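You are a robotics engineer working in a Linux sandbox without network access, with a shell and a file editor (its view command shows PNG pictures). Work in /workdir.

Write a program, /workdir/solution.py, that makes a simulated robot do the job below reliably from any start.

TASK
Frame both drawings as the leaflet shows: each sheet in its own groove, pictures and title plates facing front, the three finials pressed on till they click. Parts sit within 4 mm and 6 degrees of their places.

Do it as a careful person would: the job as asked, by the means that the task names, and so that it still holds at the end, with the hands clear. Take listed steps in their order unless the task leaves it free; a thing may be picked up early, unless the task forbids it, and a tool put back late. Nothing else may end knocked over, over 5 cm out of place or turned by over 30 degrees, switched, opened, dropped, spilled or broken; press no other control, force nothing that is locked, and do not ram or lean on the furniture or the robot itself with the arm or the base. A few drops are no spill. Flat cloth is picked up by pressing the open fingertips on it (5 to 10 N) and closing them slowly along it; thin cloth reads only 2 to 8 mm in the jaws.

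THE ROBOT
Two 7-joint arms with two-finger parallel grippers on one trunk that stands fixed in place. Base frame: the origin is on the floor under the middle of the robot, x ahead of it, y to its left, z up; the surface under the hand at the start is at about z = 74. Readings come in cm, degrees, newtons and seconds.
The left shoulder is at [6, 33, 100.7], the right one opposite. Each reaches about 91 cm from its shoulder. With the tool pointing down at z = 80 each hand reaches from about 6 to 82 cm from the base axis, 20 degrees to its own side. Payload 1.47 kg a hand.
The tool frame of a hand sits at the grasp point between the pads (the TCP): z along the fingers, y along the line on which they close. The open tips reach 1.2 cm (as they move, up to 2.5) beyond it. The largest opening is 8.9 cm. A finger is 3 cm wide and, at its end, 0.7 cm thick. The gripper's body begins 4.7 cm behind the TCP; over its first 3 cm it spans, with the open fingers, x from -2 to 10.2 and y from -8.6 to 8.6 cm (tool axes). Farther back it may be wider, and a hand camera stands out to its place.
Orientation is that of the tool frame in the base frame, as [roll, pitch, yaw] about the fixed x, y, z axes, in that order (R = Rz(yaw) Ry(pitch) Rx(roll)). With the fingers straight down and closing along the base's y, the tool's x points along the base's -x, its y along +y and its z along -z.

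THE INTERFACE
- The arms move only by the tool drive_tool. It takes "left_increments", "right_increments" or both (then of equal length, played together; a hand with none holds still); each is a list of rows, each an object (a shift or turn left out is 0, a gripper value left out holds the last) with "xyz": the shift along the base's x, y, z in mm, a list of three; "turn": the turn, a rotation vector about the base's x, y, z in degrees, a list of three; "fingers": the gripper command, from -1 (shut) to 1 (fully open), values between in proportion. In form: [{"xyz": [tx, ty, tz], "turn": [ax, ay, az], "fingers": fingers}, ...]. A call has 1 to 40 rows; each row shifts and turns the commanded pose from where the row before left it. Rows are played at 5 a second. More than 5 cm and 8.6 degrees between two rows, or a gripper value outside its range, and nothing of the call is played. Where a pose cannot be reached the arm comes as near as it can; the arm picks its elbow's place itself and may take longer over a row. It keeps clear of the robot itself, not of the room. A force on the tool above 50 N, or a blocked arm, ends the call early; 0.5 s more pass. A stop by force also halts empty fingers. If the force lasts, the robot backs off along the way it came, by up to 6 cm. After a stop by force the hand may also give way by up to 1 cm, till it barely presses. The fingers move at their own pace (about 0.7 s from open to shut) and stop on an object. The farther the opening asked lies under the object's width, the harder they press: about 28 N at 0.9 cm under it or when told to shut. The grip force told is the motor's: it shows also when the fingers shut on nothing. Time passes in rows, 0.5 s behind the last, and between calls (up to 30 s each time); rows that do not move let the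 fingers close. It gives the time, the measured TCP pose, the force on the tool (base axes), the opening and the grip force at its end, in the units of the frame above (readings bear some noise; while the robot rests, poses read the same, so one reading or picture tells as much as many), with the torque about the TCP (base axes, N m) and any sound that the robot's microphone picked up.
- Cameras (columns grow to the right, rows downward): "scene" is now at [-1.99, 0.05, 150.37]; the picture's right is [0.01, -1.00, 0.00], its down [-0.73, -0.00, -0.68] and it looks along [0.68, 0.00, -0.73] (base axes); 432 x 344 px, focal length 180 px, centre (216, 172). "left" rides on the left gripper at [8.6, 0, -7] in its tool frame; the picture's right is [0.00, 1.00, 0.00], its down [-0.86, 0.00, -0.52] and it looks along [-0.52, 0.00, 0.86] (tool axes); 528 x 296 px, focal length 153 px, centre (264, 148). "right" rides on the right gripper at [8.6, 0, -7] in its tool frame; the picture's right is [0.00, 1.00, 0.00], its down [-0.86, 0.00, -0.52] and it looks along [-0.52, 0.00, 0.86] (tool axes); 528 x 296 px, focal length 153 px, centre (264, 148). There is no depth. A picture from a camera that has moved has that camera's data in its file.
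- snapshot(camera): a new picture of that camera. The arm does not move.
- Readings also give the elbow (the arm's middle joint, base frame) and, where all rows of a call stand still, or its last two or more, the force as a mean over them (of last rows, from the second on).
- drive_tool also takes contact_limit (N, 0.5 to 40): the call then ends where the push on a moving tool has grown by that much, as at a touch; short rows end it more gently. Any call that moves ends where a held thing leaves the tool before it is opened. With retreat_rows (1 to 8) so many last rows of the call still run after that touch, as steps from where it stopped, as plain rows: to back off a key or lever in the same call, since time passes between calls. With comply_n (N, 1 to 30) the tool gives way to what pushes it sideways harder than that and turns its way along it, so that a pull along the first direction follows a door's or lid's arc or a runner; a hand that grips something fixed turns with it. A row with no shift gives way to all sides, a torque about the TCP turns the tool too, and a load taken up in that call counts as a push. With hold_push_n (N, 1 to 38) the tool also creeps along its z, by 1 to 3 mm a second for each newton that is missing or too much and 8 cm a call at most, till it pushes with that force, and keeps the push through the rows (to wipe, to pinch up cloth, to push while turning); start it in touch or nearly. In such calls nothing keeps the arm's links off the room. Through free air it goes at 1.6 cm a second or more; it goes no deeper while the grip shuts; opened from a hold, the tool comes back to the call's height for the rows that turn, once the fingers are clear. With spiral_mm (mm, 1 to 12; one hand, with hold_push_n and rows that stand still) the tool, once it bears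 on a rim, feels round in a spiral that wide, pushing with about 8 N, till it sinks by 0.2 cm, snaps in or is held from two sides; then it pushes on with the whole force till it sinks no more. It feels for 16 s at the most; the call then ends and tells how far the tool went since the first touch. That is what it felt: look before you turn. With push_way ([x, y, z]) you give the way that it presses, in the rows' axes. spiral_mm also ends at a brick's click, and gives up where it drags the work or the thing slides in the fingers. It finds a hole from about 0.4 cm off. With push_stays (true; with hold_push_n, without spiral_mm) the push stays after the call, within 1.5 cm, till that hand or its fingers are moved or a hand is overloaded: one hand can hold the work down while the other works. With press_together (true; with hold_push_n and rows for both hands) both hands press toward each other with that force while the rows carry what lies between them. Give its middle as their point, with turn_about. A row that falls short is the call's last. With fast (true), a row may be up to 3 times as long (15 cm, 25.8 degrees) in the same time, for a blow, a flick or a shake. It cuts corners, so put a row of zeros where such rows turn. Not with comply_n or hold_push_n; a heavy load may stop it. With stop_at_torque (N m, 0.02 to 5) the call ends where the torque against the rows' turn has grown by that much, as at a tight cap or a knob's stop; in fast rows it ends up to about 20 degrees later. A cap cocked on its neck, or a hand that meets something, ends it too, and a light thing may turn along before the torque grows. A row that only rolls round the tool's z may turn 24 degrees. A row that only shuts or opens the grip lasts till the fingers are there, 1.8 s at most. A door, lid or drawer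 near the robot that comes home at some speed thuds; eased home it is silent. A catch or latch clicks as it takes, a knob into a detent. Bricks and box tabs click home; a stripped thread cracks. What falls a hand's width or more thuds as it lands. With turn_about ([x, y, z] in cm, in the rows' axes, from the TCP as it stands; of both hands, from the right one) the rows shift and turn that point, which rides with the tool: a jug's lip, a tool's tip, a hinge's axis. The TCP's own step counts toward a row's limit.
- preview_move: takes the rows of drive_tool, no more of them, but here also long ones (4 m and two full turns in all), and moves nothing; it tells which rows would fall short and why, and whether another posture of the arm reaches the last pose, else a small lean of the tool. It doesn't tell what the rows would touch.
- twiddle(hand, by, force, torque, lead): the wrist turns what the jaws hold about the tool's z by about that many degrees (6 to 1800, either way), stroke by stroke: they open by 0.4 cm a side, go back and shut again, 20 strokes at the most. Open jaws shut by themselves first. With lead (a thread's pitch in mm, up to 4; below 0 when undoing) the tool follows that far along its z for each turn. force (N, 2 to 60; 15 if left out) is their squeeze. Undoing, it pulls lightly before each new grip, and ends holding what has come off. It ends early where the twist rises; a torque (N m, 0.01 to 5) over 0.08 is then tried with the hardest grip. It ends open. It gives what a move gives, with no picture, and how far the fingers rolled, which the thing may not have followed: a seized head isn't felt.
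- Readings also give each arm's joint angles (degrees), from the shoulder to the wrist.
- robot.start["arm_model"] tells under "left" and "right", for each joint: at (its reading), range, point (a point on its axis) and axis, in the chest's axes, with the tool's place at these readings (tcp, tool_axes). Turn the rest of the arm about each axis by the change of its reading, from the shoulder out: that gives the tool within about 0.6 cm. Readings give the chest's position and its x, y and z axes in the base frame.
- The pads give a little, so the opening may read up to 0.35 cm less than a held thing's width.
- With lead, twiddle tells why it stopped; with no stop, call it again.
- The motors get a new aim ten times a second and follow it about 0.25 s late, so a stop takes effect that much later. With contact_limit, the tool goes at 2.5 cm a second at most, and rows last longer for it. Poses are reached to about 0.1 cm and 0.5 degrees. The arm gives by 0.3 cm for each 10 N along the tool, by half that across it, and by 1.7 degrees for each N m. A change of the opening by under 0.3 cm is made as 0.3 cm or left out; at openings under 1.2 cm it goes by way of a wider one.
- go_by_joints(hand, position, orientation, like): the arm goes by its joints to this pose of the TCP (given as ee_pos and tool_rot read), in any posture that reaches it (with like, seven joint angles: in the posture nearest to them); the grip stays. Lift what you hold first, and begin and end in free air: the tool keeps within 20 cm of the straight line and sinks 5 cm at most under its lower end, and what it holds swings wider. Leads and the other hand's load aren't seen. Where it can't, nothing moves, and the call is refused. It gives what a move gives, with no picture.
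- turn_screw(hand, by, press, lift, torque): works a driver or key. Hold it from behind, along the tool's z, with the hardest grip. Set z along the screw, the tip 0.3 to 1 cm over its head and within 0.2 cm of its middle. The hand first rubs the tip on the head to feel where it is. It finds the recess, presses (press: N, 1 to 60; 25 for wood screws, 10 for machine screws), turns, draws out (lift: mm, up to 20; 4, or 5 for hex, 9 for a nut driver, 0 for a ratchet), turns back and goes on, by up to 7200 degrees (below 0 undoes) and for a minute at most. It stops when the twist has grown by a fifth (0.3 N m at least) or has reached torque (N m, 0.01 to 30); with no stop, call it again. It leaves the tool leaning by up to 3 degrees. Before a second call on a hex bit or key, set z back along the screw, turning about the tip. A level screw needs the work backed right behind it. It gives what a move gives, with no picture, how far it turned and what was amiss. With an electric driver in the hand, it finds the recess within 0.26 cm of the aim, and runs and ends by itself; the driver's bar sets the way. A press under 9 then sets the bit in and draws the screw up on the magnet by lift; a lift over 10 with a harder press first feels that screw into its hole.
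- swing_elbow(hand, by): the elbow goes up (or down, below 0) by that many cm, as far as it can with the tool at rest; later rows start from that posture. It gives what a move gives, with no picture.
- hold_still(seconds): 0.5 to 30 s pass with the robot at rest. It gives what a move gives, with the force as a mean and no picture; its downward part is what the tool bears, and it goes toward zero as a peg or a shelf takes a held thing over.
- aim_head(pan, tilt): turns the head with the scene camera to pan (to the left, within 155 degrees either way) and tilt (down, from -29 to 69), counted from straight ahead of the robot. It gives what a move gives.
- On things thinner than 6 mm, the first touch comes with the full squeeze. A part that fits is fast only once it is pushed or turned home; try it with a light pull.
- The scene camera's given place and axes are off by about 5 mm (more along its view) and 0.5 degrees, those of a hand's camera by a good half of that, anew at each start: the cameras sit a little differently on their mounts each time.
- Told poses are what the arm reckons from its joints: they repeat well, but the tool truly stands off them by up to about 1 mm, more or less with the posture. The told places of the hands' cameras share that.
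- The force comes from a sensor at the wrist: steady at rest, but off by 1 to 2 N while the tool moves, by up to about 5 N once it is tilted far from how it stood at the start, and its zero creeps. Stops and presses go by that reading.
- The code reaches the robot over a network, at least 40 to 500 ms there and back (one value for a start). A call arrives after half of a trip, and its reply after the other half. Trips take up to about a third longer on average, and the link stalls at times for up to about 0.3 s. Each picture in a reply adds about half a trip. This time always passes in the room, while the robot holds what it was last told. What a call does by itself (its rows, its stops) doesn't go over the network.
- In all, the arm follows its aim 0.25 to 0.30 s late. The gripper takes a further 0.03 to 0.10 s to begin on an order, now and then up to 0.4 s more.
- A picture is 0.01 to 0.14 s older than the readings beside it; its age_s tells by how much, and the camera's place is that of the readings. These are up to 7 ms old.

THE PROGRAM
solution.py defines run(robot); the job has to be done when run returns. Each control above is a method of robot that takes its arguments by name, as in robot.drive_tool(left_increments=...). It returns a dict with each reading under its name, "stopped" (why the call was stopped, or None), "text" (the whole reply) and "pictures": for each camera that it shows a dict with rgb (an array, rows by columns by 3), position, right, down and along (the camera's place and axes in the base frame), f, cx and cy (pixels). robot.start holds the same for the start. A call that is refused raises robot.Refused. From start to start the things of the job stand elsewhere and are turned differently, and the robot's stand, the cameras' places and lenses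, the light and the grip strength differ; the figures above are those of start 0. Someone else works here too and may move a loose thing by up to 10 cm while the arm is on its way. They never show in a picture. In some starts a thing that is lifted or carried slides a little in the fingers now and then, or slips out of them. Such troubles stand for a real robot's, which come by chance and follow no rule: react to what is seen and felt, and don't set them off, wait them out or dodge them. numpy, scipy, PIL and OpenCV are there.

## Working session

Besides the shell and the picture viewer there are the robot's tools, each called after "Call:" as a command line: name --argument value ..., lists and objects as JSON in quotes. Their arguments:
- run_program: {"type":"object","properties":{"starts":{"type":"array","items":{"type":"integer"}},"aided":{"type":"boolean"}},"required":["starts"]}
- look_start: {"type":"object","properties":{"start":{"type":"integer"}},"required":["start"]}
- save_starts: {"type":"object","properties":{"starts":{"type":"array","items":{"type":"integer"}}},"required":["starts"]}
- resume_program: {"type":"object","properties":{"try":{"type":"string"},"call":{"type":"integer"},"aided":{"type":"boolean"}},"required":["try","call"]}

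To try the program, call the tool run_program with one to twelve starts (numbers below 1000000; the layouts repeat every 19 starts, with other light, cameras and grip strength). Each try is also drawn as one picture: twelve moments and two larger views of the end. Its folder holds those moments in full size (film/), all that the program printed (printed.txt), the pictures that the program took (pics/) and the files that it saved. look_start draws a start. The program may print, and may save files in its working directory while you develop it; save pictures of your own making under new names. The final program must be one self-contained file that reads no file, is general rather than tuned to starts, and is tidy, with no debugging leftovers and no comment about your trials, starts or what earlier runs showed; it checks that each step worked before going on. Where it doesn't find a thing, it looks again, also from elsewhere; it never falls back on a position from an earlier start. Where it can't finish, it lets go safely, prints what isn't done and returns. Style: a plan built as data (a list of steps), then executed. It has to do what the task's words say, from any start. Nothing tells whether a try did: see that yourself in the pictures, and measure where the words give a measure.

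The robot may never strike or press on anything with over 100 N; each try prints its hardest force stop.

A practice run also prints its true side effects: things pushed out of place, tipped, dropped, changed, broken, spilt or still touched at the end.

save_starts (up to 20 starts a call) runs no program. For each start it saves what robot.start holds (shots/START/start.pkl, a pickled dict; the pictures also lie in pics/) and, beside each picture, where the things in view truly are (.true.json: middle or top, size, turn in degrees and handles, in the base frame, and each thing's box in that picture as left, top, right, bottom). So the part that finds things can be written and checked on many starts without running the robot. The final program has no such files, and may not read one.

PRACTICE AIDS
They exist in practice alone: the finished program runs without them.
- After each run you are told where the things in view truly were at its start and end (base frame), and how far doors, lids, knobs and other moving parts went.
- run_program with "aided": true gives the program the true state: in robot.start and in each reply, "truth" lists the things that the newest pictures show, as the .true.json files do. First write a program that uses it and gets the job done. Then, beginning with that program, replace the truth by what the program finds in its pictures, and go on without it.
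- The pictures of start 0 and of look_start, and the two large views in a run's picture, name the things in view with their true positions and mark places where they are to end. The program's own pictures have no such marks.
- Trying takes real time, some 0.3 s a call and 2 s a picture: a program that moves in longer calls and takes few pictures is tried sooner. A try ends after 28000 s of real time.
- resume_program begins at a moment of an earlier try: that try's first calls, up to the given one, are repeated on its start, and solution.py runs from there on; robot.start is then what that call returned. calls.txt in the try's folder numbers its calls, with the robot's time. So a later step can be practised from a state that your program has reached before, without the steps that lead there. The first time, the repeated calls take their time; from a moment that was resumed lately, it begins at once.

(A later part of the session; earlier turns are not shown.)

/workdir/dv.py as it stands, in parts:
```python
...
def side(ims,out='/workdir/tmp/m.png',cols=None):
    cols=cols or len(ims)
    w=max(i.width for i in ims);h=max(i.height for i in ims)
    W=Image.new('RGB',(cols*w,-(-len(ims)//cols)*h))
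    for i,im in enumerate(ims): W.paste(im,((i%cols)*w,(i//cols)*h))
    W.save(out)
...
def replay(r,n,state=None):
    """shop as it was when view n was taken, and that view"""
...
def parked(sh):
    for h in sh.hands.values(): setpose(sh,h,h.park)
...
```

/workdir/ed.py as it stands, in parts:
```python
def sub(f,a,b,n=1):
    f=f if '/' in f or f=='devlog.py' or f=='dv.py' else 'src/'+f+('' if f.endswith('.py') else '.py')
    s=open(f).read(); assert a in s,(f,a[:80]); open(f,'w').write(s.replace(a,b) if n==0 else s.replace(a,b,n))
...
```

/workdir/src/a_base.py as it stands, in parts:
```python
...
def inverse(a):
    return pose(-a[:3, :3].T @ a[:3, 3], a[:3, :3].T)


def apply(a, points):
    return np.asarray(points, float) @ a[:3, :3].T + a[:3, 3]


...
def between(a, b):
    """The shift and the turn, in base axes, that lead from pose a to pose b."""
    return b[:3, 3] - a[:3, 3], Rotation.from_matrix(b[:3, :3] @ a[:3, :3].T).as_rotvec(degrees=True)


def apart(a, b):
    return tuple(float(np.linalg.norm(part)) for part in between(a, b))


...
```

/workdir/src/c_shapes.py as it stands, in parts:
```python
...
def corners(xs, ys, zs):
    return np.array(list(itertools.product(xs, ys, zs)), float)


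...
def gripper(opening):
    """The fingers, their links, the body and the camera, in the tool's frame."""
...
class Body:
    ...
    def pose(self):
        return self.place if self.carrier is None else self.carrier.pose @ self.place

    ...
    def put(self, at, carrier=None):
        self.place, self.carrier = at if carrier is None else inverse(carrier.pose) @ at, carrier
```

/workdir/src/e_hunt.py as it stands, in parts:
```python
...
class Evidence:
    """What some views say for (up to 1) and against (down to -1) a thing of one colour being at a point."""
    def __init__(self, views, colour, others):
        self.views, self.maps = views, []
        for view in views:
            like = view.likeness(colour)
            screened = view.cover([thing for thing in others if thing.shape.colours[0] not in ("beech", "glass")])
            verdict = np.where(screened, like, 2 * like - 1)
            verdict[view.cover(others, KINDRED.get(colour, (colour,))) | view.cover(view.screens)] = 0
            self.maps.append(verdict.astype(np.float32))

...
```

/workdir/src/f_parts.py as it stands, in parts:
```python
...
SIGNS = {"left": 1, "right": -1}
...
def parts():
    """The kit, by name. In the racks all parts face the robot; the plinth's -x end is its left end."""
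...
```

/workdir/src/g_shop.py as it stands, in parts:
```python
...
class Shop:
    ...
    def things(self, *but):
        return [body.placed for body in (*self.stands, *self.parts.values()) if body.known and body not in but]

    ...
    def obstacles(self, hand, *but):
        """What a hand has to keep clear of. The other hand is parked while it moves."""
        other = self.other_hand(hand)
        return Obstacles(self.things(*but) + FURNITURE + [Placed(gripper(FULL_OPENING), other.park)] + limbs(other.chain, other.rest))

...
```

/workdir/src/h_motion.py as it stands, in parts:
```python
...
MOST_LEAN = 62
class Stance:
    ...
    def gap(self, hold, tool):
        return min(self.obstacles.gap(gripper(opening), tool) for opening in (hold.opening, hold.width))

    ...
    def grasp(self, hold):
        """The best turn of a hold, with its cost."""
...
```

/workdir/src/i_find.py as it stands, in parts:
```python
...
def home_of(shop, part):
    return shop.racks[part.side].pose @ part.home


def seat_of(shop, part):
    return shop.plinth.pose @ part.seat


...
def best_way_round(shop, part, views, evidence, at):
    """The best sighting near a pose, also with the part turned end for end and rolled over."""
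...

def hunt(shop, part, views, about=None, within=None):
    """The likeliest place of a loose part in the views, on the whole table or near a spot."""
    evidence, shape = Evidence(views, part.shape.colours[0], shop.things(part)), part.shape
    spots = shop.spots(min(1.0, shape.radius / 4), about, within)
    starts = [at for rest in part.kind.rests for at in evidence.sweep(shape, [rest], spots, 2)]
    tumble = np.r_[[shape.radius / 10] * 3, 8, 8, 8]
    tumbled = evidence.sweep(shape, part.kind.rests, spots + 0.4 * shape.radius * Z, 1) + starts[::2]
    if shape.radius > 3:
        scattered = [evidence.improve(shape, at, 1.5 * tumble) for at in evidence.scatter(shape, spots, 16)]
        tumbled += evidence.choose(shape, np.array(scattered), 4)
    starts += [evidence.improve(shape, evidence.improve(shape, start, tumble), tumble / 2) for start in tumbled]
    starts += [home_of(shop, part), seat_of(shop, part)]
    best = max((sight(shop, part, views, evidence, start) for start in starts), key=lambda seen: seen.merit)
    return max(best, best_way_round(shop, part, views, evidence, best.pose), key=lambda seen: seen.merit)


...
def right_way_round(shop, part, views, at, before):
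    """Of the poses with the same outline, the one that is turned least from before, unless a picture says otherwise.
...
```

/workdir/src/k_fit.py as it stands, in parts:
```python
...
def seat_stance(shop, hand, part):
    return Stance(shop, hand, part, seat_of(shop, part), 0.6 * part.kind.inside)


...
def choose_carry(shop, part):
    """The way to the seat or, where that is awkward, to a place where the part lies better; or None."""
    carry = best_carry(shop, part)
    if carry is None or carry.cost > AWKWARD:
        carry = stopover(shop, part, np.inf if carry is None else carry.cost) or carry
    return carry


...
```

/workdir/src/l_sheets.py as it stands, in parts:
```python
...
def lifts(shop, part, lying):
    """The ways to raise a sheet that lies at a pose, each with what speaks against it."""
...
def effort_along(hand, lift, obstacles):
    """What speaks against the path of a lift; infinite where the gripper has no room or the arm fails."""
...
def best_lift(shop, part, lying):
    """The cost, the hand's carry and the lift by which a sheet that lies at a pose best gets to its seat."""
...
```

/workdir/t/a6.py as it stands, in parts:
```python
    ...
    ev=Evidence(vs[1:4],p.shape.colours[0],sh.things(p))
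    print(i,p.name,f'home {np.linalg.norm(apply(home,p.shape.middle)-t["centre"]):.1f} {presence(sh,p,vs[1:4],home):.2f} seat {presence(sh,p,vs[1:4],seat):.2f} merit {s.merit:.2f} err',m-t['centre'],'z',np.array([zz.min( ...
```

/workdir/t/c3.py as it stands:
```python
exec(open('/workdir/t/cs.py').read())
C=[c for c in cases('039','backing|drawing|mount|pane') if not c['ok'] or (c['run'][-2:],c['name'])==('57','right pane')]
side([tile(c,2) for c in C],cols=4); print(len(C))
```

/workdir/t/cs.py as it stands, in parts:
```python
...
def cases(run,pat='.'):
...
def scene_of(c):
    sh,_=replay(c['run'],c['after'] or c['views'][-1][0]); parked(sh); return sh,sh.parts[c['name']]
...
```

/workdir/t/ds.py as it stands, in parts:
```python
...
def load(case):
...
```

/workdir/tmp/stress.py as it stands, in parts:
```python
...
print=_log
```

```bash
cd /workdir; cat devlog.py; cat dv.py; cat sumlog.py; cat ed.py; ls; ls runs | tail -5; nproc; free -g
```

```text
# ---- dev logging
import pickle as _pk, time as _tm, traceback as _tb
np.set_printoptions(precision=2,suppress=True,linewidth=200)
_LOG=open('log.txt','w'); _N=[0,0]; _S=[None]
def _log(*a): print(*a,file=_LOG,flush=True)
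def _state(shop):
    def car(b): return None if b.carrier is None else getattr(b.carrier,'name',None) or b.carrier.side
    return {'bodies':{b.name:(b.place,car(b),getattr(b,'last_seen',None),getattr(b,'gripped',None),getattr(b,'doubt',None)) for b in [shop.plinth,*shop.racks.values(),*shop.parts.values()]},
            'pics':{n:p.picture for n,p in shop.parts.items()},'cloth':[t.pose for t in shop.cloth],'cams':{n:(c.offset,c.white) for n,c in shop.cameras.items()},'aims':{n:h.aim for n,h in shop.hands.items()}}
_call=Link.call
def _c(self,name,**k):
    _N[1]+=1; o=_call(self,name,**k); sd=k.get('hand') or ('left' if 'left_increments' in k else 'right'); rows=k.get(sd+'_increments',[])
    _log(f"   c{_N[1]} t{o['t']:.1f} {name[:5]} {sd[0]} n{len(rows)}",o[sd+'_ee_pos'],'F',o[sd+'_contact_force'],'op',o[sd+'_opening'],(o['stopped'] or '')[:45],o.get('heard') or '')
    return o
Link.call=_c
def _look(self,name):
    _S[0]=self; got={}
    rb=self.link.robot
    class P:
        def snapshot(_,camera): got['o']=rb.snapshot(camera=camera); return got['o']
    self.link.robot=P()
    try: v=_look0(self,name)
    finally: self.link.robot=rb
    _N[0]+=1; _N[1]+=1; v.n=_N[0]; v.truth=got['o'].get('truth'); _T[0]=v.truth
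    _pk.dump({'pic':got['o']['pictures'][name],'cam':name,'last':{k:x for k,x in self.link.last.items() if k not in('pictures','arm_model')},'truth':v.truth,'state':_state(self)},open(f'v{_N[0]:03d}.pkl','wb'))
    _log(f'   c{_N[1]} view {_N[0]} {name}'); return v
_look0=Shop.look; Shop.look=_look; _T=[None]
def _err(b):
    if not _T[0] or not b.known: return ''
    key={'drawing':'study','pane':'pane','plate':'plate','plinth':'plinth'}.get(getattr(getattr(b,'kind',None),'name','plinth'),getattr(getattr(b,'kind',None),'name',''))
    m=b.middle if b.shape is not PLINTH else apply(b.pose,-1.2*Z); c=[t for t in _T[0] if key in t['name']]
    if not c: return ''
    t=min(c,key=lambda t:np.linalg.norm(m-t['centre'])); return f"err {m-t['centre']} yaw {wrap(bearing(b.pose[:3,0])-t['yaw']):.1f} tilt {t['tilt']}"
def _wrap(name,fmt):
    f=globals()[name]
    def g(*a,**k):
        t0=_tm.process_time(); pre=fmt(a,None,True) if fmt.__code__.co_argcount==3 else None
        try: r=f(*a,**k)
        except Trouble as e: _log(f' !{name}: {e}'); raise
        _log(f' {name}',fmt(a,r,pre) if fmt.__code__.co_argcount==3 else fmt(a,r),f'[{_tm.process_time()-t0:.1f}s]'); return r
    globals()[name]=g
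_wrap('anchor',lambda a,r:f'{a[1].name} share {r.share:.2f} len {r.length:.0f} at {a[1].pose[:3,3]} {bearing(a[1].pose[:3,0]):.1f} '+(_err(a[1]) if a[1].shape is PLINTH else ''))
_wrap('presence',lambda a,r:f'{a[1].name} {r:.2f}')
_wrap('hunt',lambda a,r:f'{a[1].name} {r.merit:.2f} {apply(r.pose,a[1].shape.middle)} up {r.pose[2,:3]}')
_wrap('best_way_round',lambda a,r:f'{a[1].name} {r.merit:.2f} {apply(r.pose,a[1].shape.middle)} up {r.pose[2,:3]}')
_wrap('stripes',lambda a,r:f'{r}')
_wrap('inspect',lambda a,r:f'{a[1].name} {r} '+_err(a[1]))
_wrap('find_stand',lambda a,r:f'{a[1].name} {r} '+(f'{a[1].pose[:3,3]} {bearing(a[1].pose[:3,0]):.1f}' if r else ''))
_wrap('learn_mount',lambda a,r:f'{untwist(a[1][0].camera.offset)}')
_wrap('best_shove',lambda a,r:f'{r[0].side} cost {r[1].cost} n {len(r[2])}/{len(a[2])} to {r[2][-1][:3,3]} {bearing(r[2][-1][:3,0]):.0f}')
_wrap('choose_carry',lambda a,r:r is not None and f'{r.hand.side} cost {r.cost:.1f} hold {r.hold.cost} w {r.hold.width} cam {bearing(r.take[:3,0]):.0f} lean {lean(r.take):.0f} -> {bearing(r.leave[:3,0]):.0f} {lean(r.leave):.0f} {r.stop is not None}')
_wrap('best_lift',lambda a,r:f'{apply(a[2],a[1].shape.middle)} {r[0]:.1f} '+(f'{r[1].hand.side} pry {r[2].pried} lean {lean(r[2].path[1]):.0f}' if r[1] else ''))
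_wrap('resemblance',lambda a,r:f'{r:.2f}')
_wrap('drag',lambda a,r:f'{a[1].middle} {bearing(a[1].pose[:3,2]):.0f}')
_wrap('measure',lambda a,r,pre:a[2].place.copy() if pre is True else f'{a[2].name} moved in tool {untwist(a[2].place@inverse(pre))} over seat {untwist(inverse(seat_of(a[0],a[2]))@a[2].pose)[:5]} '+_err(a[2]))
_attempt=attempt
def attempt(shop,step):
    _S[0]=shop
    if _FROM:
        if step.words!=_FROM[0]: return True
        st=_pk.loads(_FROM.pop()); _FROM.clear()
        B={b.name:b for b in [shop.plinth,*shop.racks.values(),*shop.parts.values()]}; B.update(shop.hands); B['rail']=B['top rail']
        for n,(pl,car,ls,gr,*db) in st['bodies'].items(): B[n].place,B[n].carrier,B[n].last_seen,B[n].gripped,B[n].doubt=pl,B.get(car),ls,gr,(db or [None])[0]
        for n,(o,w) in st['cams'].items(): shop.cameras[n].offset,shop.cameras[n].white=o,w
        for n,p in st.get('pics',{}).items(): B[n].picture=p
        shop.cloth=[Placed(TUFT,p) for p in st.get('cloth',[])]
        for n,a in st['aims'].items(): shop.hands[n].aim=a
    _log('STEP',step.words,f'c{_N[1]}'); _pk.dump(_state(shop),open(f'state_c{_N[1]}.pkl','wb'))
    ok=_attempt(shop,step); _log('DONE' if ok else 'FAILED',step.words)
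    return ok or (_SKIP and 'post' not in step.words and 'kit' not in step.words and 'plinth' not in step.words)
_FROM=[]; _SKIP=False
_regain=regain
def regain(shop):
    _log(' REGAIN'); _regain(shop)
_wrap('insert',lambda a,r:f'{a[2].name} height {height_over_seat(a[0],a[2]):.2f}')
_run=run
def run(robot):
    _pk.dump({k:v for k,v in robot.start.items() if k!='pictures'},open('start.pkl','wb'))
    try: _run(robot)
    except SystemExit: pass
    except Exception: print(_tb.format_exc()[-900:]); _log(_tb.format_exc())
    print('calls',_N[1],'views',_N[0],'cpu',round(_tm.process_time()))
_cs=check_seated
def check_seated(shop,hand,part):
    got=[]; lk=shop.look; shop.look=lambda n:(got.append(lk(n)),got[-1])[1]
    try: _cs(shop,hand,part)
    finally:
        del shop.look
        if got and part.known:
            at=part.pose; f=fit_edges([(part.shape,SAME)],at,[0.25,0.25,0.3,3,2,2] if part.shape.radius<5 else [0.2,0.2,0.3,1,0.5,1],got,shop.things(part),pose(part.middle))
            _log(f' seated {part.name} share {f.share:.2f} len {f.length:.0f} off {apply(inverse(at)@f.pose,part.shape.middle)-part.shape.middle} {apart(at,f.pose)[1]:.1f}')
# offline development helpers
import glob,pickle,json,sys,time
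src=''.join(open(f).read() for f in sorted(glob.glob('/workdir/src/[a-z]_*.py')))
exec(compile(src,'all','exec'),globals())
from PIL import Image, ImageDraw
np.set_printoptions(precision=2,suppress=True,linewidth=200)
def rundir(s): return f'/workdir/runs/{"013" if s<10 else "014"}_start{s}'
def toolpose(last,side): return pose(last[side+'_ee_pos'],Rotation.from_euler('xyz',last[side+'_tool_rot'],degrees=True).as_matrix())
def loadview(f,cam):
    o=pickle.load(open(f,'rb')); last=o['last']
    scr=[Placed(gripper(last[s+'_opening']),toolpose(last,s)) for s in('left','right')]
    v=View(cam,o['pic'],scr); v.last=last; v.truth=o['truth']; v.file=f
    return v
def overlay(v,things,others=(),crop=None,sc=3,col='lime',at=None,label=None):
    l,t,r,b=crop or (0,0,*v.size)
    im=Image.fromarray(v.rgb.astype(np.uint8)).crop((l,t,r,b)).resize((int((r-l)*sc),int((b-t)*sc)),Image.BICUBIC); D=ImageDraw.Draw(im)
    for th in things:
        p=v.probe([th],[x for x in things if x is not th]+list(others),2)
        if p is None: continue
        for px,n,ln in zip(p.pixels,p.normals,p.lengths):
            d=n[::-1]*(-1,1)*ln*2.2; a=(px-d-(l,t))*sc; e=(px+d-(l,t))*sc
            D.line([*a,*e],fill=col)
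    if label: D.text((3,3),label,fill='red')
    return im
def side(ims,out='/workdir/tmp/m.png',cols=None):
    cols=cols or len(ims)
    w=max(i.width for i in ims);h=max(i.height for i in ims)
    W=Image.new('RGB',(cols*w,-(-len(ims)//cols)*h))
    for i,im in enumerate(ims): W.paste(im,((i%cols)*w,(i//cols)*h))
    W.save(out)
def truths(s):
    T={}
    for f in glob.glob(rundir(s)+'/*.pkl'):
        for t in pickle.load(open(f,'rb'))['truth']: T[(t['name'],tuple(t['centre']))]=t
    return list(T.values())
def true_rack(T,sign):
    t=[t for t in T if ('pot s' if sign>0 else 'leaf s') in t['name']][0]; b=[t for t in T if 'backing' in t['name'] and t['centre'][1]*sign>0][0]
    R=spin(Z,t['yaw']+90); return pose(np.array(t['centre'][:2]+[75.8])-apply(R,[-10.5,6*sign,0]),R[:3,:3])
def true_plinth(T):
    t=[t for t in T if 'plinth' in t['name']][0]; return pose(t['centre'][:2]+[76.4])@spin(Z,t['yaw'])
def restore(sh,st):
    B={b.name:b for b in [sh.plinth,*sh.racks.values(),*sh.parts.values()]}; B.update(sh.hands); B['rail']=B['top rail']
    for n,(pl,car,ls,*gr) in st['bodies'].items():
        B[n].gripped,B[n].doubt=(gr+[None,None])[:2]; B[n].place=pl; B[n].carrier=B.get(car); B[n].last_seen=ls
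    for n,(o,w) in st['cams'].items(): sh.cameras[n].offset=o; sh.cameras[n].white=w
    for n,p in st.get('pics',{}).items(): B[n].picture=p
    sh.cloth=[Placed(TUFT,p) for p in st.get('cloth',[])]
    for n,a in st['aims'].items(): sh.hands[n].aim=a
def rdir(r): return glob.glob(f'/workdir/runs/{r}')[0] if '_' in str(r) else glob.glob(f'/workdir/runs/{int(r):03d}_*')[0]
def replay(r,n,state=None):
    """shop as it was when view n was taken, and that view"""
    d=rdir(r); o=pickle.load(open(f'{d}/v{n:03d}.pkl','rb'))
    class Rb:
        start=pickle.load(open(f'{d}/start.pkl','rb'))
        class Refused(Exception): pass
        def snapshot(self,camera): return {'pictures':{camera:o['pic']}}
    sh=Shop(Rb()); sh.link.last=dict(o['last']); restore(sh,o['state']); v=sh.look(o['cam']); v.truth=o['truth']; v.n=n
    if state is not None: restore(sh,pickle.load(open(f'{d}/state_c{state}.pkl','rb')))
    return sh,v
def setpose(sh,h,g,q=None):
    q=h.rest if q is None else q
    l=sh.link.last; l[h.side+'_ee_pos']=g[:3,3]; l[h.side+'_tool_rot']=Rotation.from_matrix(g[:3,:3]).as_euler('xyz',degrees=True); l[h.side+'_joint angles']=q; h.aim=g
def parked(sh):
    for h in sh.hands.values(): setpose(sh,h,h.park)
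def raw(r,n,crop=None,sc=2):
    im=Image.fromarray(pickle.load(open(f'{rdir(r)}/v{n:03d}.pkl','rb'))['pic']['rgb'])
    if crop: im=im.crop(crop)
    im=im.resize((int(im.width*sc),int(im.height*sc)),Image.BICUBIC); ImageDraw.Draw(im).text((3,3),f'{r} v{n}',fill='red'); return im
import sys,re,glob
for d in sorted(glob.glob(f'/workdir/runs/{sys.argv[1]}*')):
    L=open(d+'/log.txt').read(); o=[]
    for blk in L.split('STEP ')[1:]:
        name=blk.split('\n')[0]; name=re.sub(r' c\d+$','',name).replace('fit the ','').replace('left ','l').replace('right ','r').replace('middle ','m').replace('press the ','P').replace(' home','').replace('title ','')
        n=len(re.findall(r'^   c',blk,re.M)); pk=len(re.findall('stopped in row \d+ \(\w+ hand\): the force',blk))
        sl=[float(x) for x in re.findall(r'measure .*? moved in tool \[\s*\S+\s+\S+\s+(\S+)',blk)]
        o.append(f"{name[:6]}:{n}"+(f'/p{pk}' if pk else '')+(f'/s{max(sl):.1f}' if sl and max(sl)>0.3 else '')+('/DROP' if 'held thing' in blk else '')+('/R' if 'REGAIN' in blk else '')+('/FAIL' if 'FAILED' in blk else ''))
    print(d.split('/')[-1],' '.join(o))
def sub(f,a,b,n=1):
    f=f if '/' in f or f=='devlog.py' or f=='dv.py' else 'src/'+f+('' if f.endswith('.py') else '.py')
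    s=open(f).read(); assert a in s,(f,a[:80]); open(f,'w').write(s.replace(a,b) if n==0 else s.replace(a,b,n))
def fn(f,name,new):
    """replace a top-level def/class by name"""
    import re
    f=f if f.startswith('src/') else 'src/'+f+('' if f.endswith('.py') else '.py'); s=open(f).read()
    m=re.search(r'^(def|class) '+name+r'\b.*?(?=^\S|\Z)',s,re.S|re.M); assert m,(f,name)
    end=m.end()
    if s[end:end+1]==')': raise Exception('odd')
    open(f,'w').write((s[:m.start()]+(new.strip('\n')+'\n\n\n' if new else '')+s[end:]).rstrip('\n')+'\n')
cases.py
dev0.py
devlog.py
dv.py
ed.py
geo.py
kin.py
lib0.py
mk.sh
mont.py
old
pics
py
res.py
runs
shots
solution.py
src
start0
sumlog.py
t
tmp
tools.py
039_start52
039_start53
039_start56
039_start57
039_start58
2
               total        used        free      shared  buff/cache   available
Mem:               3           0           2           0           0           3
Swap:              0           0           0
```

```bash
cd /workdir; show(){ awk "/RELEASED $2/{f=1} f" runs/039_start$1/log.txt | grep -v 'view\|best_way_round\|resemblance' | head -$3 | cut -c1-170; echo; }; show 53 "right mount" 48; show 50 "right drawing" 45
```

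```text
RELEASED right mount 5 15 0.0
 REGAIN
   c212 t416.6 drive r n8 [33.98, -42.0, 109.94] F [-0.1, 0.1, 0.8] op 0.0  
 find_stand left rack True [61.69 31.03 75.79] 2.4 [0.6s]
 find_stand right rack True [ 61.28 -33.63  75.82] 2.6 [0.9s]
 find_stand plinth True [51.12 -1.18 76.41] -88.0 [0.3s]
STEP fit the right mount c213
   c215 t423.8 drive r n15 [47.89, -32.66, 99.96] F [0.1, 0.2, 0.8] op 8.9  
   c217 t426.9 drive r n9 [44.96, -32.12, 99.99] F [0.1, 0.2, 1.1] op 8.9  
   c219 t430.0 drive r n9 [45.4, -28.78, 99.98] F [-0.1, 0.2, 0.4] op 8.9  
 hunt right mount 0.84 [ 48.79 -40.31  75.98] up [-0.  1.  0.] [11.3s]
   c221 t444.4 drive r n8 [48.87, -42.99, 87.71] F [0.2, 0.1, 0.9] op 8.9  
   c223 t448.9 drive r n15 [54.47, -40.34, 86.59] F [0.0, 0.4, 0.8] op 8.9  
 inspect right mount True err [-0.08 -0.    0.06] yaw -0.4 tilt 90 [0.8s]
 choose_carry False [0.1s]
 best_lift [ 48.72 -40.3   75.96] inf  [3.2s]
 best_shove right cost 41.863373293139894 n 12/12 to [ 44.46 -40.    75.96] -87 [0.1s]
   c225 t455.9 drive r n8 [41.2, -40.69, 80.52] F [-0.2, 0.2, 0.6] op 8.9  
   c226 t459.5 drive r n14 [41.18, -40.71, 76.58] F [0.0, 0.1, 1.0] op 8.9  
   c227 t465.6 drive r n26 [30.43, -40.71, 75.39] F [2.5, 0.5, 5.3] op 8.9  
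   c228 t466.6 drive r n1 [30.23, -40.7, 76.73] F [0.0, 0.3, 0.9] op 8.9  
   c229 t467.7 drive r n1 [30.18, -40.77, 79.74] F [-0.4, 0.4, 0.6] op 8.9  
 drag [ 37.72 -40.3   75.96] -177 [0.2s]
STEP fit the right mount c229
   c230 t470.1 drive r n7 [43.18, -40.31, 86.46] F [-0.1, 0.0, 0.5] op 8.9  
   c232 t474.7 drive r n15 [37.51, -45.99, 86.48] F [0.2, 0.3, 0.7] op 8.9  
 hunt right mount 0.83 [ 48.7  -40.34  75.98] up [-0.  1.  0.] [6.9s]
 inspect right mount True err [-0.1  -0.04  0.08] yaw -0.2 tilt 90 [7.5s]
 choose_carry False [0.2s]
 best_lift [ 48.7  -40.34  75.98] inf  [3.0s]
 best_shove right cost 41.81973715987046 n 12/12 to [ 44.44 -40.    75.99] -87 [0.1s]
   c234 t489.5 drive r n15 [41.04, -40.72, 80.39] F [0.1, 0.3, 0.4] op 8.9  
   c235 t493.0 drive r n13 [41.06, -40.72, 76.58] F [0.0, 0.0, 0.7] op 8.9  
   c236 t499.1 drive r n26 [30.19, -40.75, 75.4] F [2.8, 0.8, 5.0] op 8.9  
   c237 t500.1 drive r n1 [29.94, -40.71, 76.64] F [0.2, 0.3, 0.7] op 8.9  
   c238 t501.2 drive r n1 [30.01, -40.72, 79.7] F [0.3, -0.2, 1.0] op 8.9  
 drag [ 37.7  -40.34  75.98] -177 [0.2s]
STEP fit the right mount c238
   c239 t503.5 drive r n7 [43.15, -40.28, 86.47] F [-0.1, 0.1, 0.6] op 8.9  
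   c241 t508.2 drive r n15 [37.54, -45.96, 86.48] F [-0.2, 0.4, 0.7] op 8.9  
 hunt right mount 0.84 [ 48.7  -40.34  75.98] up [-0. -1. -0.] [6.7s]
 inspect right mount True err [-0.1  -0.04  0.08] yaw -0.2 tilt 90 [7.3s]
 choose_carry False [0.1s]
 best_lift [ 48.7  -40.34  75.98] inf  [2.5s]
 best_shove right cost 41.80530496203883 n 12/12 to [ 44.44 -40.01  76.  ] -87 [0.1s]
   c243 t522.3 drive r n15 [41.06, -40.6, 80.4] F [0.2, 0.0, 0.7] op 8.9  
   c244 t525.8 drive r n13 [41.15, -40.79, 76.41] F [0.1, 0.3, 1.0] op 8.9  
   c245 t531.9 drive r n26 [30.22, -40.69, 75.4] F [2.2, 0.3, 4.3] op 8.93  

RELEASED right drawing 4 14 0.0
 REGAIN
   c178 t308.4 drive r n7 [33.95, -42.05, 109.99] F [0.0, 0.1, 0.4] op 0.0  
 find_stand left rack True [61.99 28.17 75.78] 0.5 [1.2s]
 find_stand right rack True [ 62.13 -34.07  75.81] 1.3 [1.2s]
 find_stand plinth True [51.8  -2.98 76.41] -88.3 [0.3s]
STEP fit the right drawing c179
   c181 t315.9 drive r n15 [44.82, -36.51, 100.03] F [-0.1, 0.1, 0.4] op 8.88  
   c183 t318.6 drive r n9 [41.85, -35.95, 100.08] F [0.1, 0.1, 0.4] op 8.88  
   c185 t321.4 drive r n9 [42.3, -32.58, 100.1] F [0.1, -0.1, 0.1] op 8.88  
 hunt right drawing 0.81 [ 44.68 -40.36  75.52] up [0.01 0.99 0.15] [7.6s]
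   c187 t331.7 drive r n8 [44.52, -46.08, 86.25] F [0.0, 0.1, 0.5] op 8.88  
   c189 t335.8 drive r n15 [47.18, -40.39, 87.35] F [-0.2, 0.0, 0.3] op 8.88  
 hunt right drawing 0.66 [ 44.62 -40.33  75.41] up [ 0.   -0.99  0.17] [4.4s]
   c191 t344.5 drive r n15 [44.42, -34.75, 86.15] F [0.0, 0.2, 0.2] op 8.88  
 hunt right drawing 0.63 [ 44.62 -40.33  75.42] up [-0.    0.99  0.17] [5.1s]
   c193 t353.9 drive r n15 [41.77, -40.45, 87.25] F [-0.1, 0.2, 0.2] op 8.88  
 hunt right drawing 0.67 [ 44.61 -40.34  75.41] up [-0.    0.99  0.17] [7.3s]
 inspect right drawing True err [0.01 0.06 0.11] yaw 0.2 tilt 100 [18.1s]
 choose_carry False [0.1s]
 best_lift [ 44.61 -40.34  75.41] inf  [0.0s]
 best_shove right cost 35.44036678510768 n 7/7 to [ 45.26 -40.2   76.57] -89 [0.1s]
   c195 t367.9 drive r n26 [36.94, -40.68, 78.92] F [-0.2, -0.1, 0.2] op 8.88  
   c196 t371.1 drive r n14 [37.07, -40.53, 75.8] F [-0.1, 0.4, 0.7] op 8.88 stopped in row 13 (right hand): the force on  
   c197 t375.1 drive r n16 [31.17, -40.68, 75.42] F [2.7, 0.4, 4.8] op 8.88  
   c198 t376.1 drive r n1 [30.85, -40.64, 76.7] F [0.0, 0.3, -0.1] op 8.88  
   c199 t377.8 drive r n1 [30.87, -40.6, 79.54] F [-0.1, 0.2, 0.2] op 8.88  
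 drag [ 38.61 -40.34  75.41] -179 [0.3s]
STEP fit the right drawing c199
   c200 t380.9 drive r n7 [43.26, -37.5, 85.85] F [-0.2, 0.1, 0.1] op 8.88  
   c202 t385.1 drive r n15 [41.14, -45.21, 85.79] F [-0.3, 0.1, -0.1] op 8.88  
 hunt right drawing 0.63 [ 44.65 -40.39  75.38] up [ 0.    0.99 -0.17] [3.7s]
   c204 t393.1 drive r n15 [41.98, -41.81, 86.88] F [-0.2, 0.2, 0.2] op 8.88  
 hunt right drawing 0.65 [ 44.65 -40.4   75.39] up [-0.    0.99 -0.17] [5.2s]
 inspect right drawing True err [-0.05  0.1   0.09] yaw 0.2 tilt 100 [9.8s]
 choose_carry False [0.1s]
 best_lift [ 44.65 -40.4   75.39] inf  [0.0s]
 best_shove right cost 35.53141601279074 n 7/7 to [ 45.3  -40.26  76.52] -89 [0.1s]
   c206 t404.1 drive r n22 [36.85, -40.58, 78.74] F [0.0, 0.1, 0.3] op 8.88  
   c207 t407.2 drive r n13 [37.22, -40.62, 75.8] F [-0.5, 0.1, 1.1] op 8.88 stopped in row 12 (right hand): the force on  
   c208 t411.2 drive r n16 [31.12, -40.66, 75.41] F [2.6, 0.3, 4.6] op 8.88  
   c209 t412.2 drive r n1 [30.88, -40.64, 76.62] F [0.0, 0.2, 0.0] op 8.88  
   c210 t413.9 drive r n1 [30.98, -40.56, 79.7] F [-0.1, 0.3, 0.2] op 8.88  
 drag [ 38.65 -40.4   75.39] -179 [0.2s]
STEP fit the right drawing c210
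```

```bash
cd /workdir; cat > t/s1.py <<'E'
exec(open('/workdir/t/cs.py').read())
import collections
C=cases('039','backing|drawing|mount')
for c in C:
    sh,p=scene_of(c)
    if not p.known or p.carrier is not None: print(c['run'][-2:],c['name'],'unknown'); continue
    cs=apply(p.pose,p.shape.corners); R=sh.racks[p.side]
    why=collections.Counter()
    for hand in sh.hands.values():
        if hand.side!=p.side: continue
        seat=seat_stance(sh,hand,p)
        for cost,l in lifts(sh,p,p.pose):
            marks=l.path[:2]+l.path[2:-1:len(l.path)//8]+l.path[-1:]
            g=[seat.obstacles.gap(gripper(l.opening),t) for t in marks]
            if min(g)<0.1: why[f'gap{int(np.argmax(np.array(g)<0.1))}']+=1
            elif max(map(lean,marks))>MOST_LEAN: why['lean']+=1
            elif not np.isfinite(effort_along(hand,l,seat.obstacles)): why['arm']+=1
            else: why['ok']+=1
    print(c['run'][-2:],c['name'],c['ok'],'mid in rack',apply(inverse(R.pose),p.middle)*(1,SIGNS[p.side],1),'z',cs[:,2].min().round(1),cs[:,2].max().round(1),'top',p.pose[:3,2],'x',p.pose[2,0].round(2),dict(why))
E
./py t/s1.py
```

```text
47 right backing False mid in rack [  2.18 -22.6   -0.24] z 74.2 77.0 top [-0.98 -0.07  0.17] x -0.01 {'gap0': 35, 'gap1': 1}
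47 left drawing False mid in rack [  4.75 -26.52  -1.01] z 74.0 75.6 top [-0.86 -0.5   0.1 ] x 0.0 {'gap0': 36}
47 right drawing True mid in rack [-22.69   6.4   -0.36] z 74.2 76.6 top [0.08 1.   0.01] x 0.18 {'gap1': 30, 'ok': 5, 'arm': 1}
48 right backing False mid in rack [10.22  5.76  0.17] z 75.9 76.2 top [ 1.   -0.02 -0.  ] x 0.0 {'gap0': 72}
49 left drawing False mid in rack [  5.33 -21.78   2.52] z 75.9 80.7 top [ 0.93 -0.13 -0.34] x -0.0 {}
49 left mount False mid in rack [-15.08  -4.2   -0.12] z 74.1 77.3 top [ 0.98 -0.04  0.21] x -0.0 {'gap1': 16, 'gap0': 20}
50 right drawing False mid in rack [-23.66   5.72  -0.4 ] z 74.1 76.7 top [-0.99 -0.02 -0.17] x 0.0 {}
51 right backing True mid in rack [3.04 5.31 6.  ] z 74.5 89.2 top [-0.    0.12  0.99] x 0.12 {'gap5': 12, 'gap1': 12, 'gap6': 12}
51 left drawing False mid in rack [-7.12  0.66  6.64] z 75.8 89.0 top [0.24 0.03 0.97] x 0.0 {'ok': 4, 'arm': 8, 'gap1': 18, 'gap7': 6}
51 right drawing True mid in rack [-23.5    4.37  -0.39] z 74.1 76.7 top [0.98 0.   0.17] x 0.0 {'gap0': 36}
51 left mount unknown
52 right drawing unknown
53 right mount False mid in rack [-23.84   5.57   0.16] z 75.8 76.1 top [-1.   -0.04 -0.  ] x 0.0 {'arm': 42, 'ok': 6, 'gap0': 24}
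56 left backing False mid in rack [0.62 6.06 5.92] z 75.4 88.1 top [-0.37 -0.01  0.93] x -0.01 {'gap1': 36}
56 left drawing False mid in rack [-9.48 -9.32  5.43] z 75.8 86.6 top [-0.04  1.   -0.  ] x 1.0 {}
56 left mount False mid in rack [-23.5    8.86   0.16] z 75.8 76.1 top [-1. -0.  0.] x -0.0 {'arm': 36, 'ok': 12, 'gap0': 24}
57 right drawing False mid in rack [-25.56  -7.4    0.73] z 74.3 78.8 top [ 0.96 -0.09  0.28] x 0.04 {'ok': 12, 'gap0': 20, 'gap1': 4}
57 left mount unknown
58 left backing True mid in rack [  4.12 -21.72  -1.6 ] z 74.0 74.3 top [ 0. -1. -0.] x 0.0 {'arm': 2}
58 right backing True mid in rack [  7.72 -23.97  -1.74] z 74.0 74.3 top [0.39 0.92 0.  ] x -0.0 {}
```

```bash
cd /workdir; grep -l "held thing" runs/0[12]*/log.txt runs/036*/log.txt 2>/dev/null | while read f; do awk -v f=$f '/^STEP/{s=$0} /held thing/{print f, s, "|", $1,$2,$3,$4,$5,$6,$7,$8}' $f; done | sed 's#runs/##; s#/log.txt##; s/STEP fit the//' | cut -c1-120 | head -50
```

```text
016_start2  left drawing c297 | c306 t563.8 drive l n15 [51.33, 39.4, 104.46]
017_start7  left title plate c401 | c412 t772.4 drive r n17 [42.58, 2.25, 93.22]
019_start15 STEP set the plinth ready c23 | c29 t77.5 drive r n13 [52.44, -4.33, 79.28]
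019_start15 STEP set the plinth ready c23 | c40 t105.6 drive r n8 [50.65, -2.85, 79.25]
019_start4  left post c32 | c58 t198.6 drive l n3 [40.39, 28.71, 79.17]
021_start16 STEP set the plinth ready c23 | c29 t72.8 drive l n30 [51.57, -5.76, 79.25]
021_start6  left backing c105 | c112 t200.2 drive l n16 [64.0, 25.84, 109.46]
026_start2  right mount c208 | c215 t370.4 drive r n15 [56.07, -33.13, 105.24]
026_start5  left title plate c334 | c343 t658.9 drive r n11 [49.48, 16.16, 98.6]
026_start7  right pane c244 | c252 t466.0 drive r n16 [59.07, -40.69, 109.35]
027_start21 STEP set the plinth ready c23 | c29 t78.7 drive l n40 [51.92, 3.16, 79.28]
027_start21 STEP set the plinth ready c23 | c48 t138.8 drive l n28 [50.22, 2.79, 79.26]
027_start22  left backing c118 | c125 t278.2 drive l n16 [64.56, 34.17, 109.35]
027_start29 STEP set the plinth ready c23 | c31 t81.2 drive l n35 [47.54, -2.71, 79.25]
027_start36  right post c62 | c70 t145.9 drive r n9 [57.95, -21.56, 95.58]
027_start36  middle post c85 | c92 t232.8 drive l n10 [58.95, -2.49, 93.52]
036_start40 STEP set the plinth ready c23 | c29 t68.8 drive l n40 [53.18, 2.94, 79.25]
036_start41 STEP set the plinth ready c23 | c51 t147.3 drive l n25 [50.46, -1.79, 79.26]
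036_start42  left mount c200 | c208 t429.8 drive l n15 [61.0, 38.98, 105.24]
036_start42  left finial c352 | c360 t704.4 drive l n10 [55.37, 15.5, 98.76]
036_start44  top rail c275 | c282 t515.8 drive r n19 [67.06, -17.05, 81.52]
036_start45  middle post c75 | c83 t153.2 drive l n10 [53.27, -2.24, 93.54]
036_start54 STEP set the plinth ready c23 | c29 t69.6 drive l n30 [52.23, -5.3, 79.24]
036_start54  left backing c106 | c120 t205.8 drive l n5 [54.46, -0.07, 103.38]
```

```bash
cd /workdir; ./py - <<'E'
from ed import *
sub('e_hunt','x','x') if 0 else None
sub('i_find',"""    starts += [home_of(shop, part), seat_of(shop, part)]
""","""    starts += [at for at in (home_of(shop, part), seat_of(shop, part)) if beneath(part, at)]
""")
sub('i_find',"""def hunt(shop""","""def beneath(part, at):
    \"\"\"Whether a lost part was last seen right over this pose, so that it may have dropped into it.\"\"\"
    return part.last_seen is not None and np.linalg.norm(between(at, part.last_seen)[0][:2]) < 3 and apart(at, part.last_seen)[1] < 25


def hunt(shop""")
E
cat > t/s0.py <<'E'
exec(open('/workdir/t/cs.py').read())
out=[]
for c in cases('039','backing|drawing|mount|pane'):
    sh,v0=replay(c['run'],c['views'][0][0]); parked(sh); p=sh.parts[c['name']]
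    V=[replay(c['run'],n)[1] for n,_ in c['views'][:7]]
    for v in V: v.camera=sh.cameras[v.camera.name]
    key={'drawing':'study'}.get(p.kind.name,p.kind.name)
    T={tuple(np.round(t['centre'])):t for v in V for t in v.truth if key in t['name']}
    o=sh.parts[('left ' if p.side=='right' else 'right ')+p.kind.name]
    T=[t for t in T.values() if not o.known or np.linalg.norm(o.middle-t['centre'])>1.5]
    t0=time.time(); s=hunt(sh,p,V[:4],p.last_seen[:3,3],26); m=apply(s.pose,p.shape.middle)
    err=[np.linalg.norm(m-t['centre']).round(1) for t in T]
    print(c['run'][-2:],c['name'],f'{s.merit:.2f}',m,err,[(t['centre'],t['tilt']) for t in T] if not err or min(err)>0.6 else '',flush=True)
    if err and min(err)<1.5:
        s=max(s,best_way_round(sh,p,V,Evidence(V,p.shape.colours[0],sh.things(p)),s.pose),key=lambda s:s.merit)
        c['pose']=right_way_round(sh,p,V,s.pose,p.last_seen)
    c['truth']=T; out.append(c)
pickle.dump(out,open('tmp/sheetcases.pkl','wb'))
E
./py t/s0.py
```

```text
47 right backing 0.87 [64.12 -9.38 75.59] [np.float64(0.2)] 
47 left drawing 0.95 [70.06  1.32 74.81] [np.float64(0.0)] 
47 right drawing 0.91 [ 48.89 -39.68  75.33] [np.float64(0.3)] 
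47 left pane 0.78 [65.04 34.16 81.27] [np.float64(0.2)] 
47 right pane 0.86 [55.05 -8.5  83.24] [np.float64(43.8), np.float64(14.6)] [([65.1, 34.1, 81.1], 3), ([66.9, -11.8, 75.3], 80)]
48 right backing 0.89 [ 77.15 -32.82  76.01] [np.float64(0.1)] 
48 right pane 0.89 [55.36 -2.52 83.2 ] [np.float64(9.9)] [([56.8, -12.3, 83.3], 28)]
49 left drawing 0.91 [62.78 22.34 78.34] [np.float64(0.4)] 
49 left mount 0.85 [50.65 29.07 75.62] [np.float64(0.3)] 
49 right pane 0.63 [ 65.09 -17.96  78.44] [np.float64(0.2)] 
50 right drawing 0.81 [ 44.68 -40.36  75.52] [np.float64(0.2)] 
50 left pane 0.66 [60.67 34.06 81.16] [np.float64(0.2)] 
51 right backing 0.76 [ 64.93 -37.25  82.03] [np.float64(0.2)] 
51 left drawing 0.90 [54.76 28.77 82.54] [np.float64(0.2)] 
51 right drawing 0.89 [ 44.22 -37.83  75.64] [np.float64(72.4), np.float64(0.4)] 
51 left mount 0.67 [55.61 34.15 81.26] [np.float64(0.2)] 
52 right drawing 0.67 [ 53.92 -37.31  81.75] [np.float64(0.9)] [([53.8, -37.7, 80.9], 90)]
52 left pane 0.72 [54.85 36.46 74.92] [np.float64(1.3)] [([55.7, 36.1, 75.9], 90)]
53 right mount 0.84 [ 48.79 -40.31  75.98] [np.float64(0.1)] 
53 left pane 0.72 [45.4  31.11 75.66] [np.float64(0.3)] 
53 right pane 0.71 [ 48.73 -52.25  75.22] [np.float64(83.5), np.float64(0.2)] 
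56 left backing 0.71 [62.55 38.96 81.96] [np.float64(0.2)] 
56 left drawing 0.86 [52.56 23.59 81.2 ] [np.float64(0.1)] 
56 left mount 0.88 [49.12 38.95 75.97] [np.float64(0.2)] 
57 right drawing 0.96 [ 47.41 -16.    76.6 ] [np.float64(0.4)] 
57 left mount 0.58 [60.69 39.15 81.08] [np.float64(0.1)] 
57 left pane 0.92 [56.01  8.   83.12] [np.float64(34.9)] [([66.2, 40.6, 75.9], 90)]
57 right pane 0.77 [ 63.52 -33.1   82.42] [np.float64(74.0), np.float64(0.5)] 
58 left backing 0.94 [63.81 -7.32 74.16] [np.float64(0.1)] 
58 right backing 0.92 [71.75 -6.36 74.16] [np.float64(0.2)] 
58 right pane 0.76 [ 60.86 -43.14  81.18] [np.float64(0.1)] 
```

```bash
cd /workdir; ./py - <<'E'
from ed import *
sub('e_hunt',"verdict = np.where(screened, like, 2 * like - 1)","verdict = np.where(screened, like * (colour != \"glass\"), 2 * like - 1)")
E
sed -i "s/cases('039','backing|drawing|mount|pane')/cases('039',sys.argv[1])/; s#^pickle.dump(out.*#old=[c for c in pickle.load(open('tmp/sheetcases.pkl','rb')) if not re.search(sys.argv[1],c['name'])]; pickle.dump(old+out,open('tmp/sheetcases.pkl','wb'))#" t/s0.py; ./py t/s0.py pane
```

```text
47 left pane 0.78 [65.04 34.16 81.27] [np.float64(0.2)] 
47 right pane 0.42 [ 67.67 -10.79  74.14] [np.float64(45.5), np.float64(1.7)] [([65.1, 34.1, 81.1], 3), ([66.9, -11.8, 75.3], 80)]
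48 right pane 0.57 [ 57.16 -11.03  81.9 ] [np.float64(1.9)] [([56.8, -12.3, 83.3], 28)]
49 right pane 0.64 [ 65.09 -17.95  78.44] [np.float64(0.2)] 
50 left pane 0.66 [60.67 34.06 81.16] [np.float64(0.2)] 
52 left pane 0.63 [54.84 36.49 75.33] [np.float64(1.1)] [([55.7, 36.1, 75.9], 90)]
53 left pane 0.73 [45.4  31.11 75.64] [np.float64(0.3)] 
53 right pane 0.72 [ 48.73 -52.25  75.22] [np.float64(83.5), np.float64(0.2)] 
57 left pane 0.73 [66.1  40.51 75.95] [np.float64(0.1)] 
57 right pane 0.78 [ 63.52 -33.1   82.42] [np.float64(74.0), np.float64(0.5)] 
58 right pane 0.77 [ 60.83 -43.15  81.17] [np.float64(0.1)] 
```

```bash
cd /workdir; cat >> t/cs.py <<'E'
def sheet_cases(pat='.'):
    for c in pickle.load(open('/workdir/tmp/sheetcases.pkl','rb')):
        tag=c['run'][-2:]+' '+c['name']
        if 'pose' in c and re.search(pat,tag):
            sh,_=replay(c['run'],c['views'][0][0]); parked(sh); p=sh.parts[c['name']]; p.put(c['pose']); yield tag,sh,p
def plan_view(sh,p,label='',extra=(),S=6,R=21):
    im=Image.new('RGB',(2*R*S,2*R*S),'white'); D=ImageDraw.Draw(im); m=p.middle
    px=lambda P:[tuple(q) for q in np.c_[R*S-(P[:,1]-m[1])*S,R*S-(P[:,0]-m[0])*S]]
    def poly(shape,at,**k):
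        for so in shape.solids:
            P=apply(at,so.corners); D.polygon(px(P[ConvexHull(P[:,:2],qhull_options='QJ').vertices]),**k)
    for b in sh.stands: poly(*b.placed,fill='wheat')
    for t in sh.cloth: poly(*t,fill='lightblue')
    for t in sh.things(p,*sh.stands): poly(*t,fill='brown')
    poly(*p.placed,outline='blue')
    for t in extra: poly(*t,outline='red')
    P=apply(p.pose,corners((-5.4,5.4),(0,),(0,13.5)))
    for q,z in zip(px(P),P[:,2]): D.text(q,f'{z-74:.1f}',fill='black')
    D.text((2,2),label,fill='red'); return im
E
cat > t/s2.py <<'E'
exec(open('/workdir/t/cs.py').read())
side([plan_view(sh,p,tag) for tag,sh,p in sheet_cases()],cols=6)
E
./py t/s2.py
```

```text
(no output)
```

View /workdir/tmp/m.png

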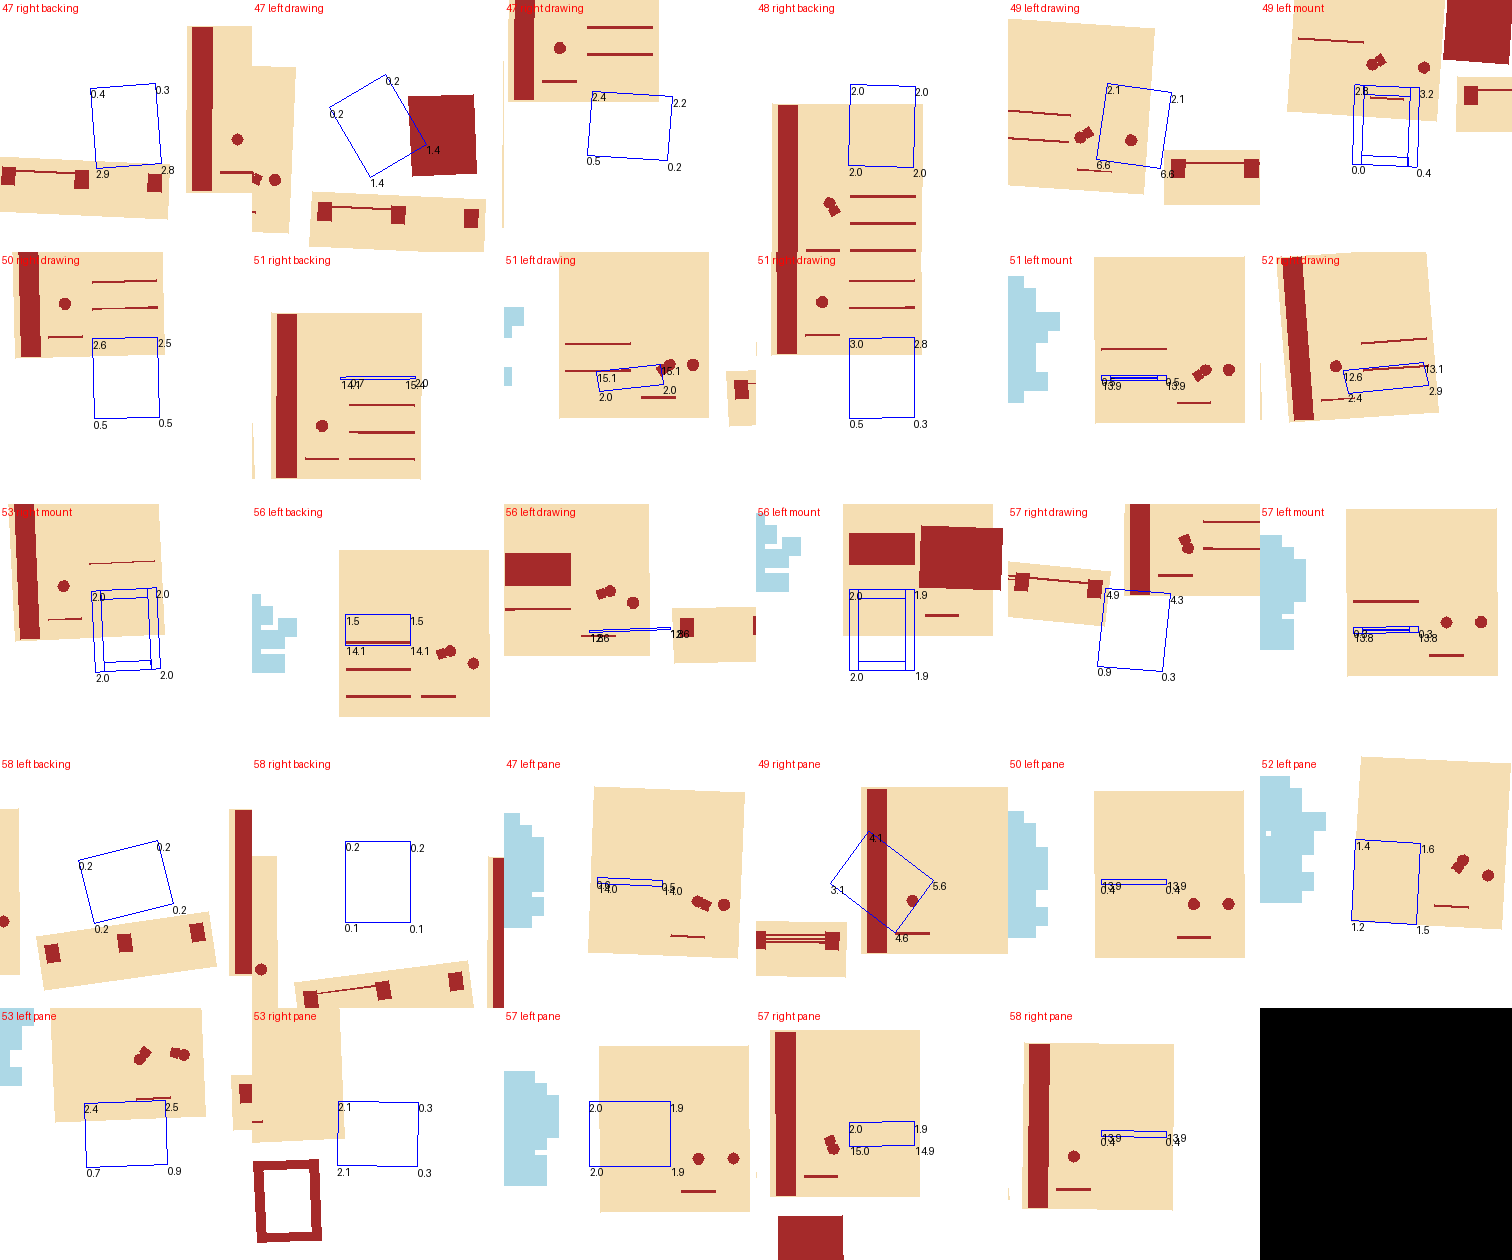

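```bash
cd /workdir; cat > t/s1.py <<'E'
exec(open('/workdir/t/cs.py').read())
import collections
for tag,sh,p in sheet_cases():
    if abs(p.pose[2,1])<0.5: 
        c=choose_carry(sh,p); print(tag,'steep',c and (round(c.cost),c.stop is not None)); continue
    why=collections.Counter()
    hand=sh.hands[p.side]
    seat=seat_stance(sh,hand,p)
    for cost,l in lifts(sh,p,p.pose):
        marks=l.path[:2]+l.path[2:-1:len(l.path)//8]+l.path[-1:]
        g=[seat.obstacles.gap(gripper(l.opening),t) for t in marks]
        if min(g)<0.1: why[f'gap{int(np.argmax(np.array(g)<0.1))}']+=1
        elif max(map(lean,marks))>MOST_LEAN: why['lean']+=1
        elif not np.isfinite(effort_along(hand,l,seat.obstacles)): why['arm']+=1
        else: why['ok' if np.isfinite(seat.grasp(l.hold).cost) else 'noseat']+=1
    print(tag,dict(why),round(best_lift(sh,p,p.pose)[0],1))
E
./py t/s1.py
```

```text
47 right backing {'gap1': 14, 'gap0': 22} inf
47 left drawing {'gap0': 36} inf
47 right drawing {'gap1': 36} inf
48 right backing {'gap0': 72} inf
49 left drawing {} inf
49 left mount {'gap1': 11, 'gap0': 25} inf
50 right drawing {} inf
51 right backing steep (4, False)
51 left drawing steep (70, False)
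51 right drawing {} inf
51 left mount steep (14, False)
52 right drawing steep None
53 right mount {'arm': 36, 'gap0': 36} inf
56 left backing steep None
56 left drawing steep (27, True)
56 left mount {'arm': 36, 'gap0': 36} inf
57 right drawing {} inf
57 left mount steep (11, False)
58 left backing {} inf
58 right backing {} inf
47 left pane steep (13, False)
49 right pane {'arm': 6, 'gap1': 24, 'ok': 6} 26.3
50 left pane steep (14, False)
52 left pane {'gap1': 66, 'gap0': 6} inf
53 left pane {'gap1': 56, 'ok': 2, 'gap0': 14} 19.0
53 right pane {'gap1': 36} inf
57 left pane {'ok': 32, 'arm': 4, 'gap0': 12, 'gap1': 24} 7.6
57 right pane steep (18, False)
58 right pane steep (10, False)
```

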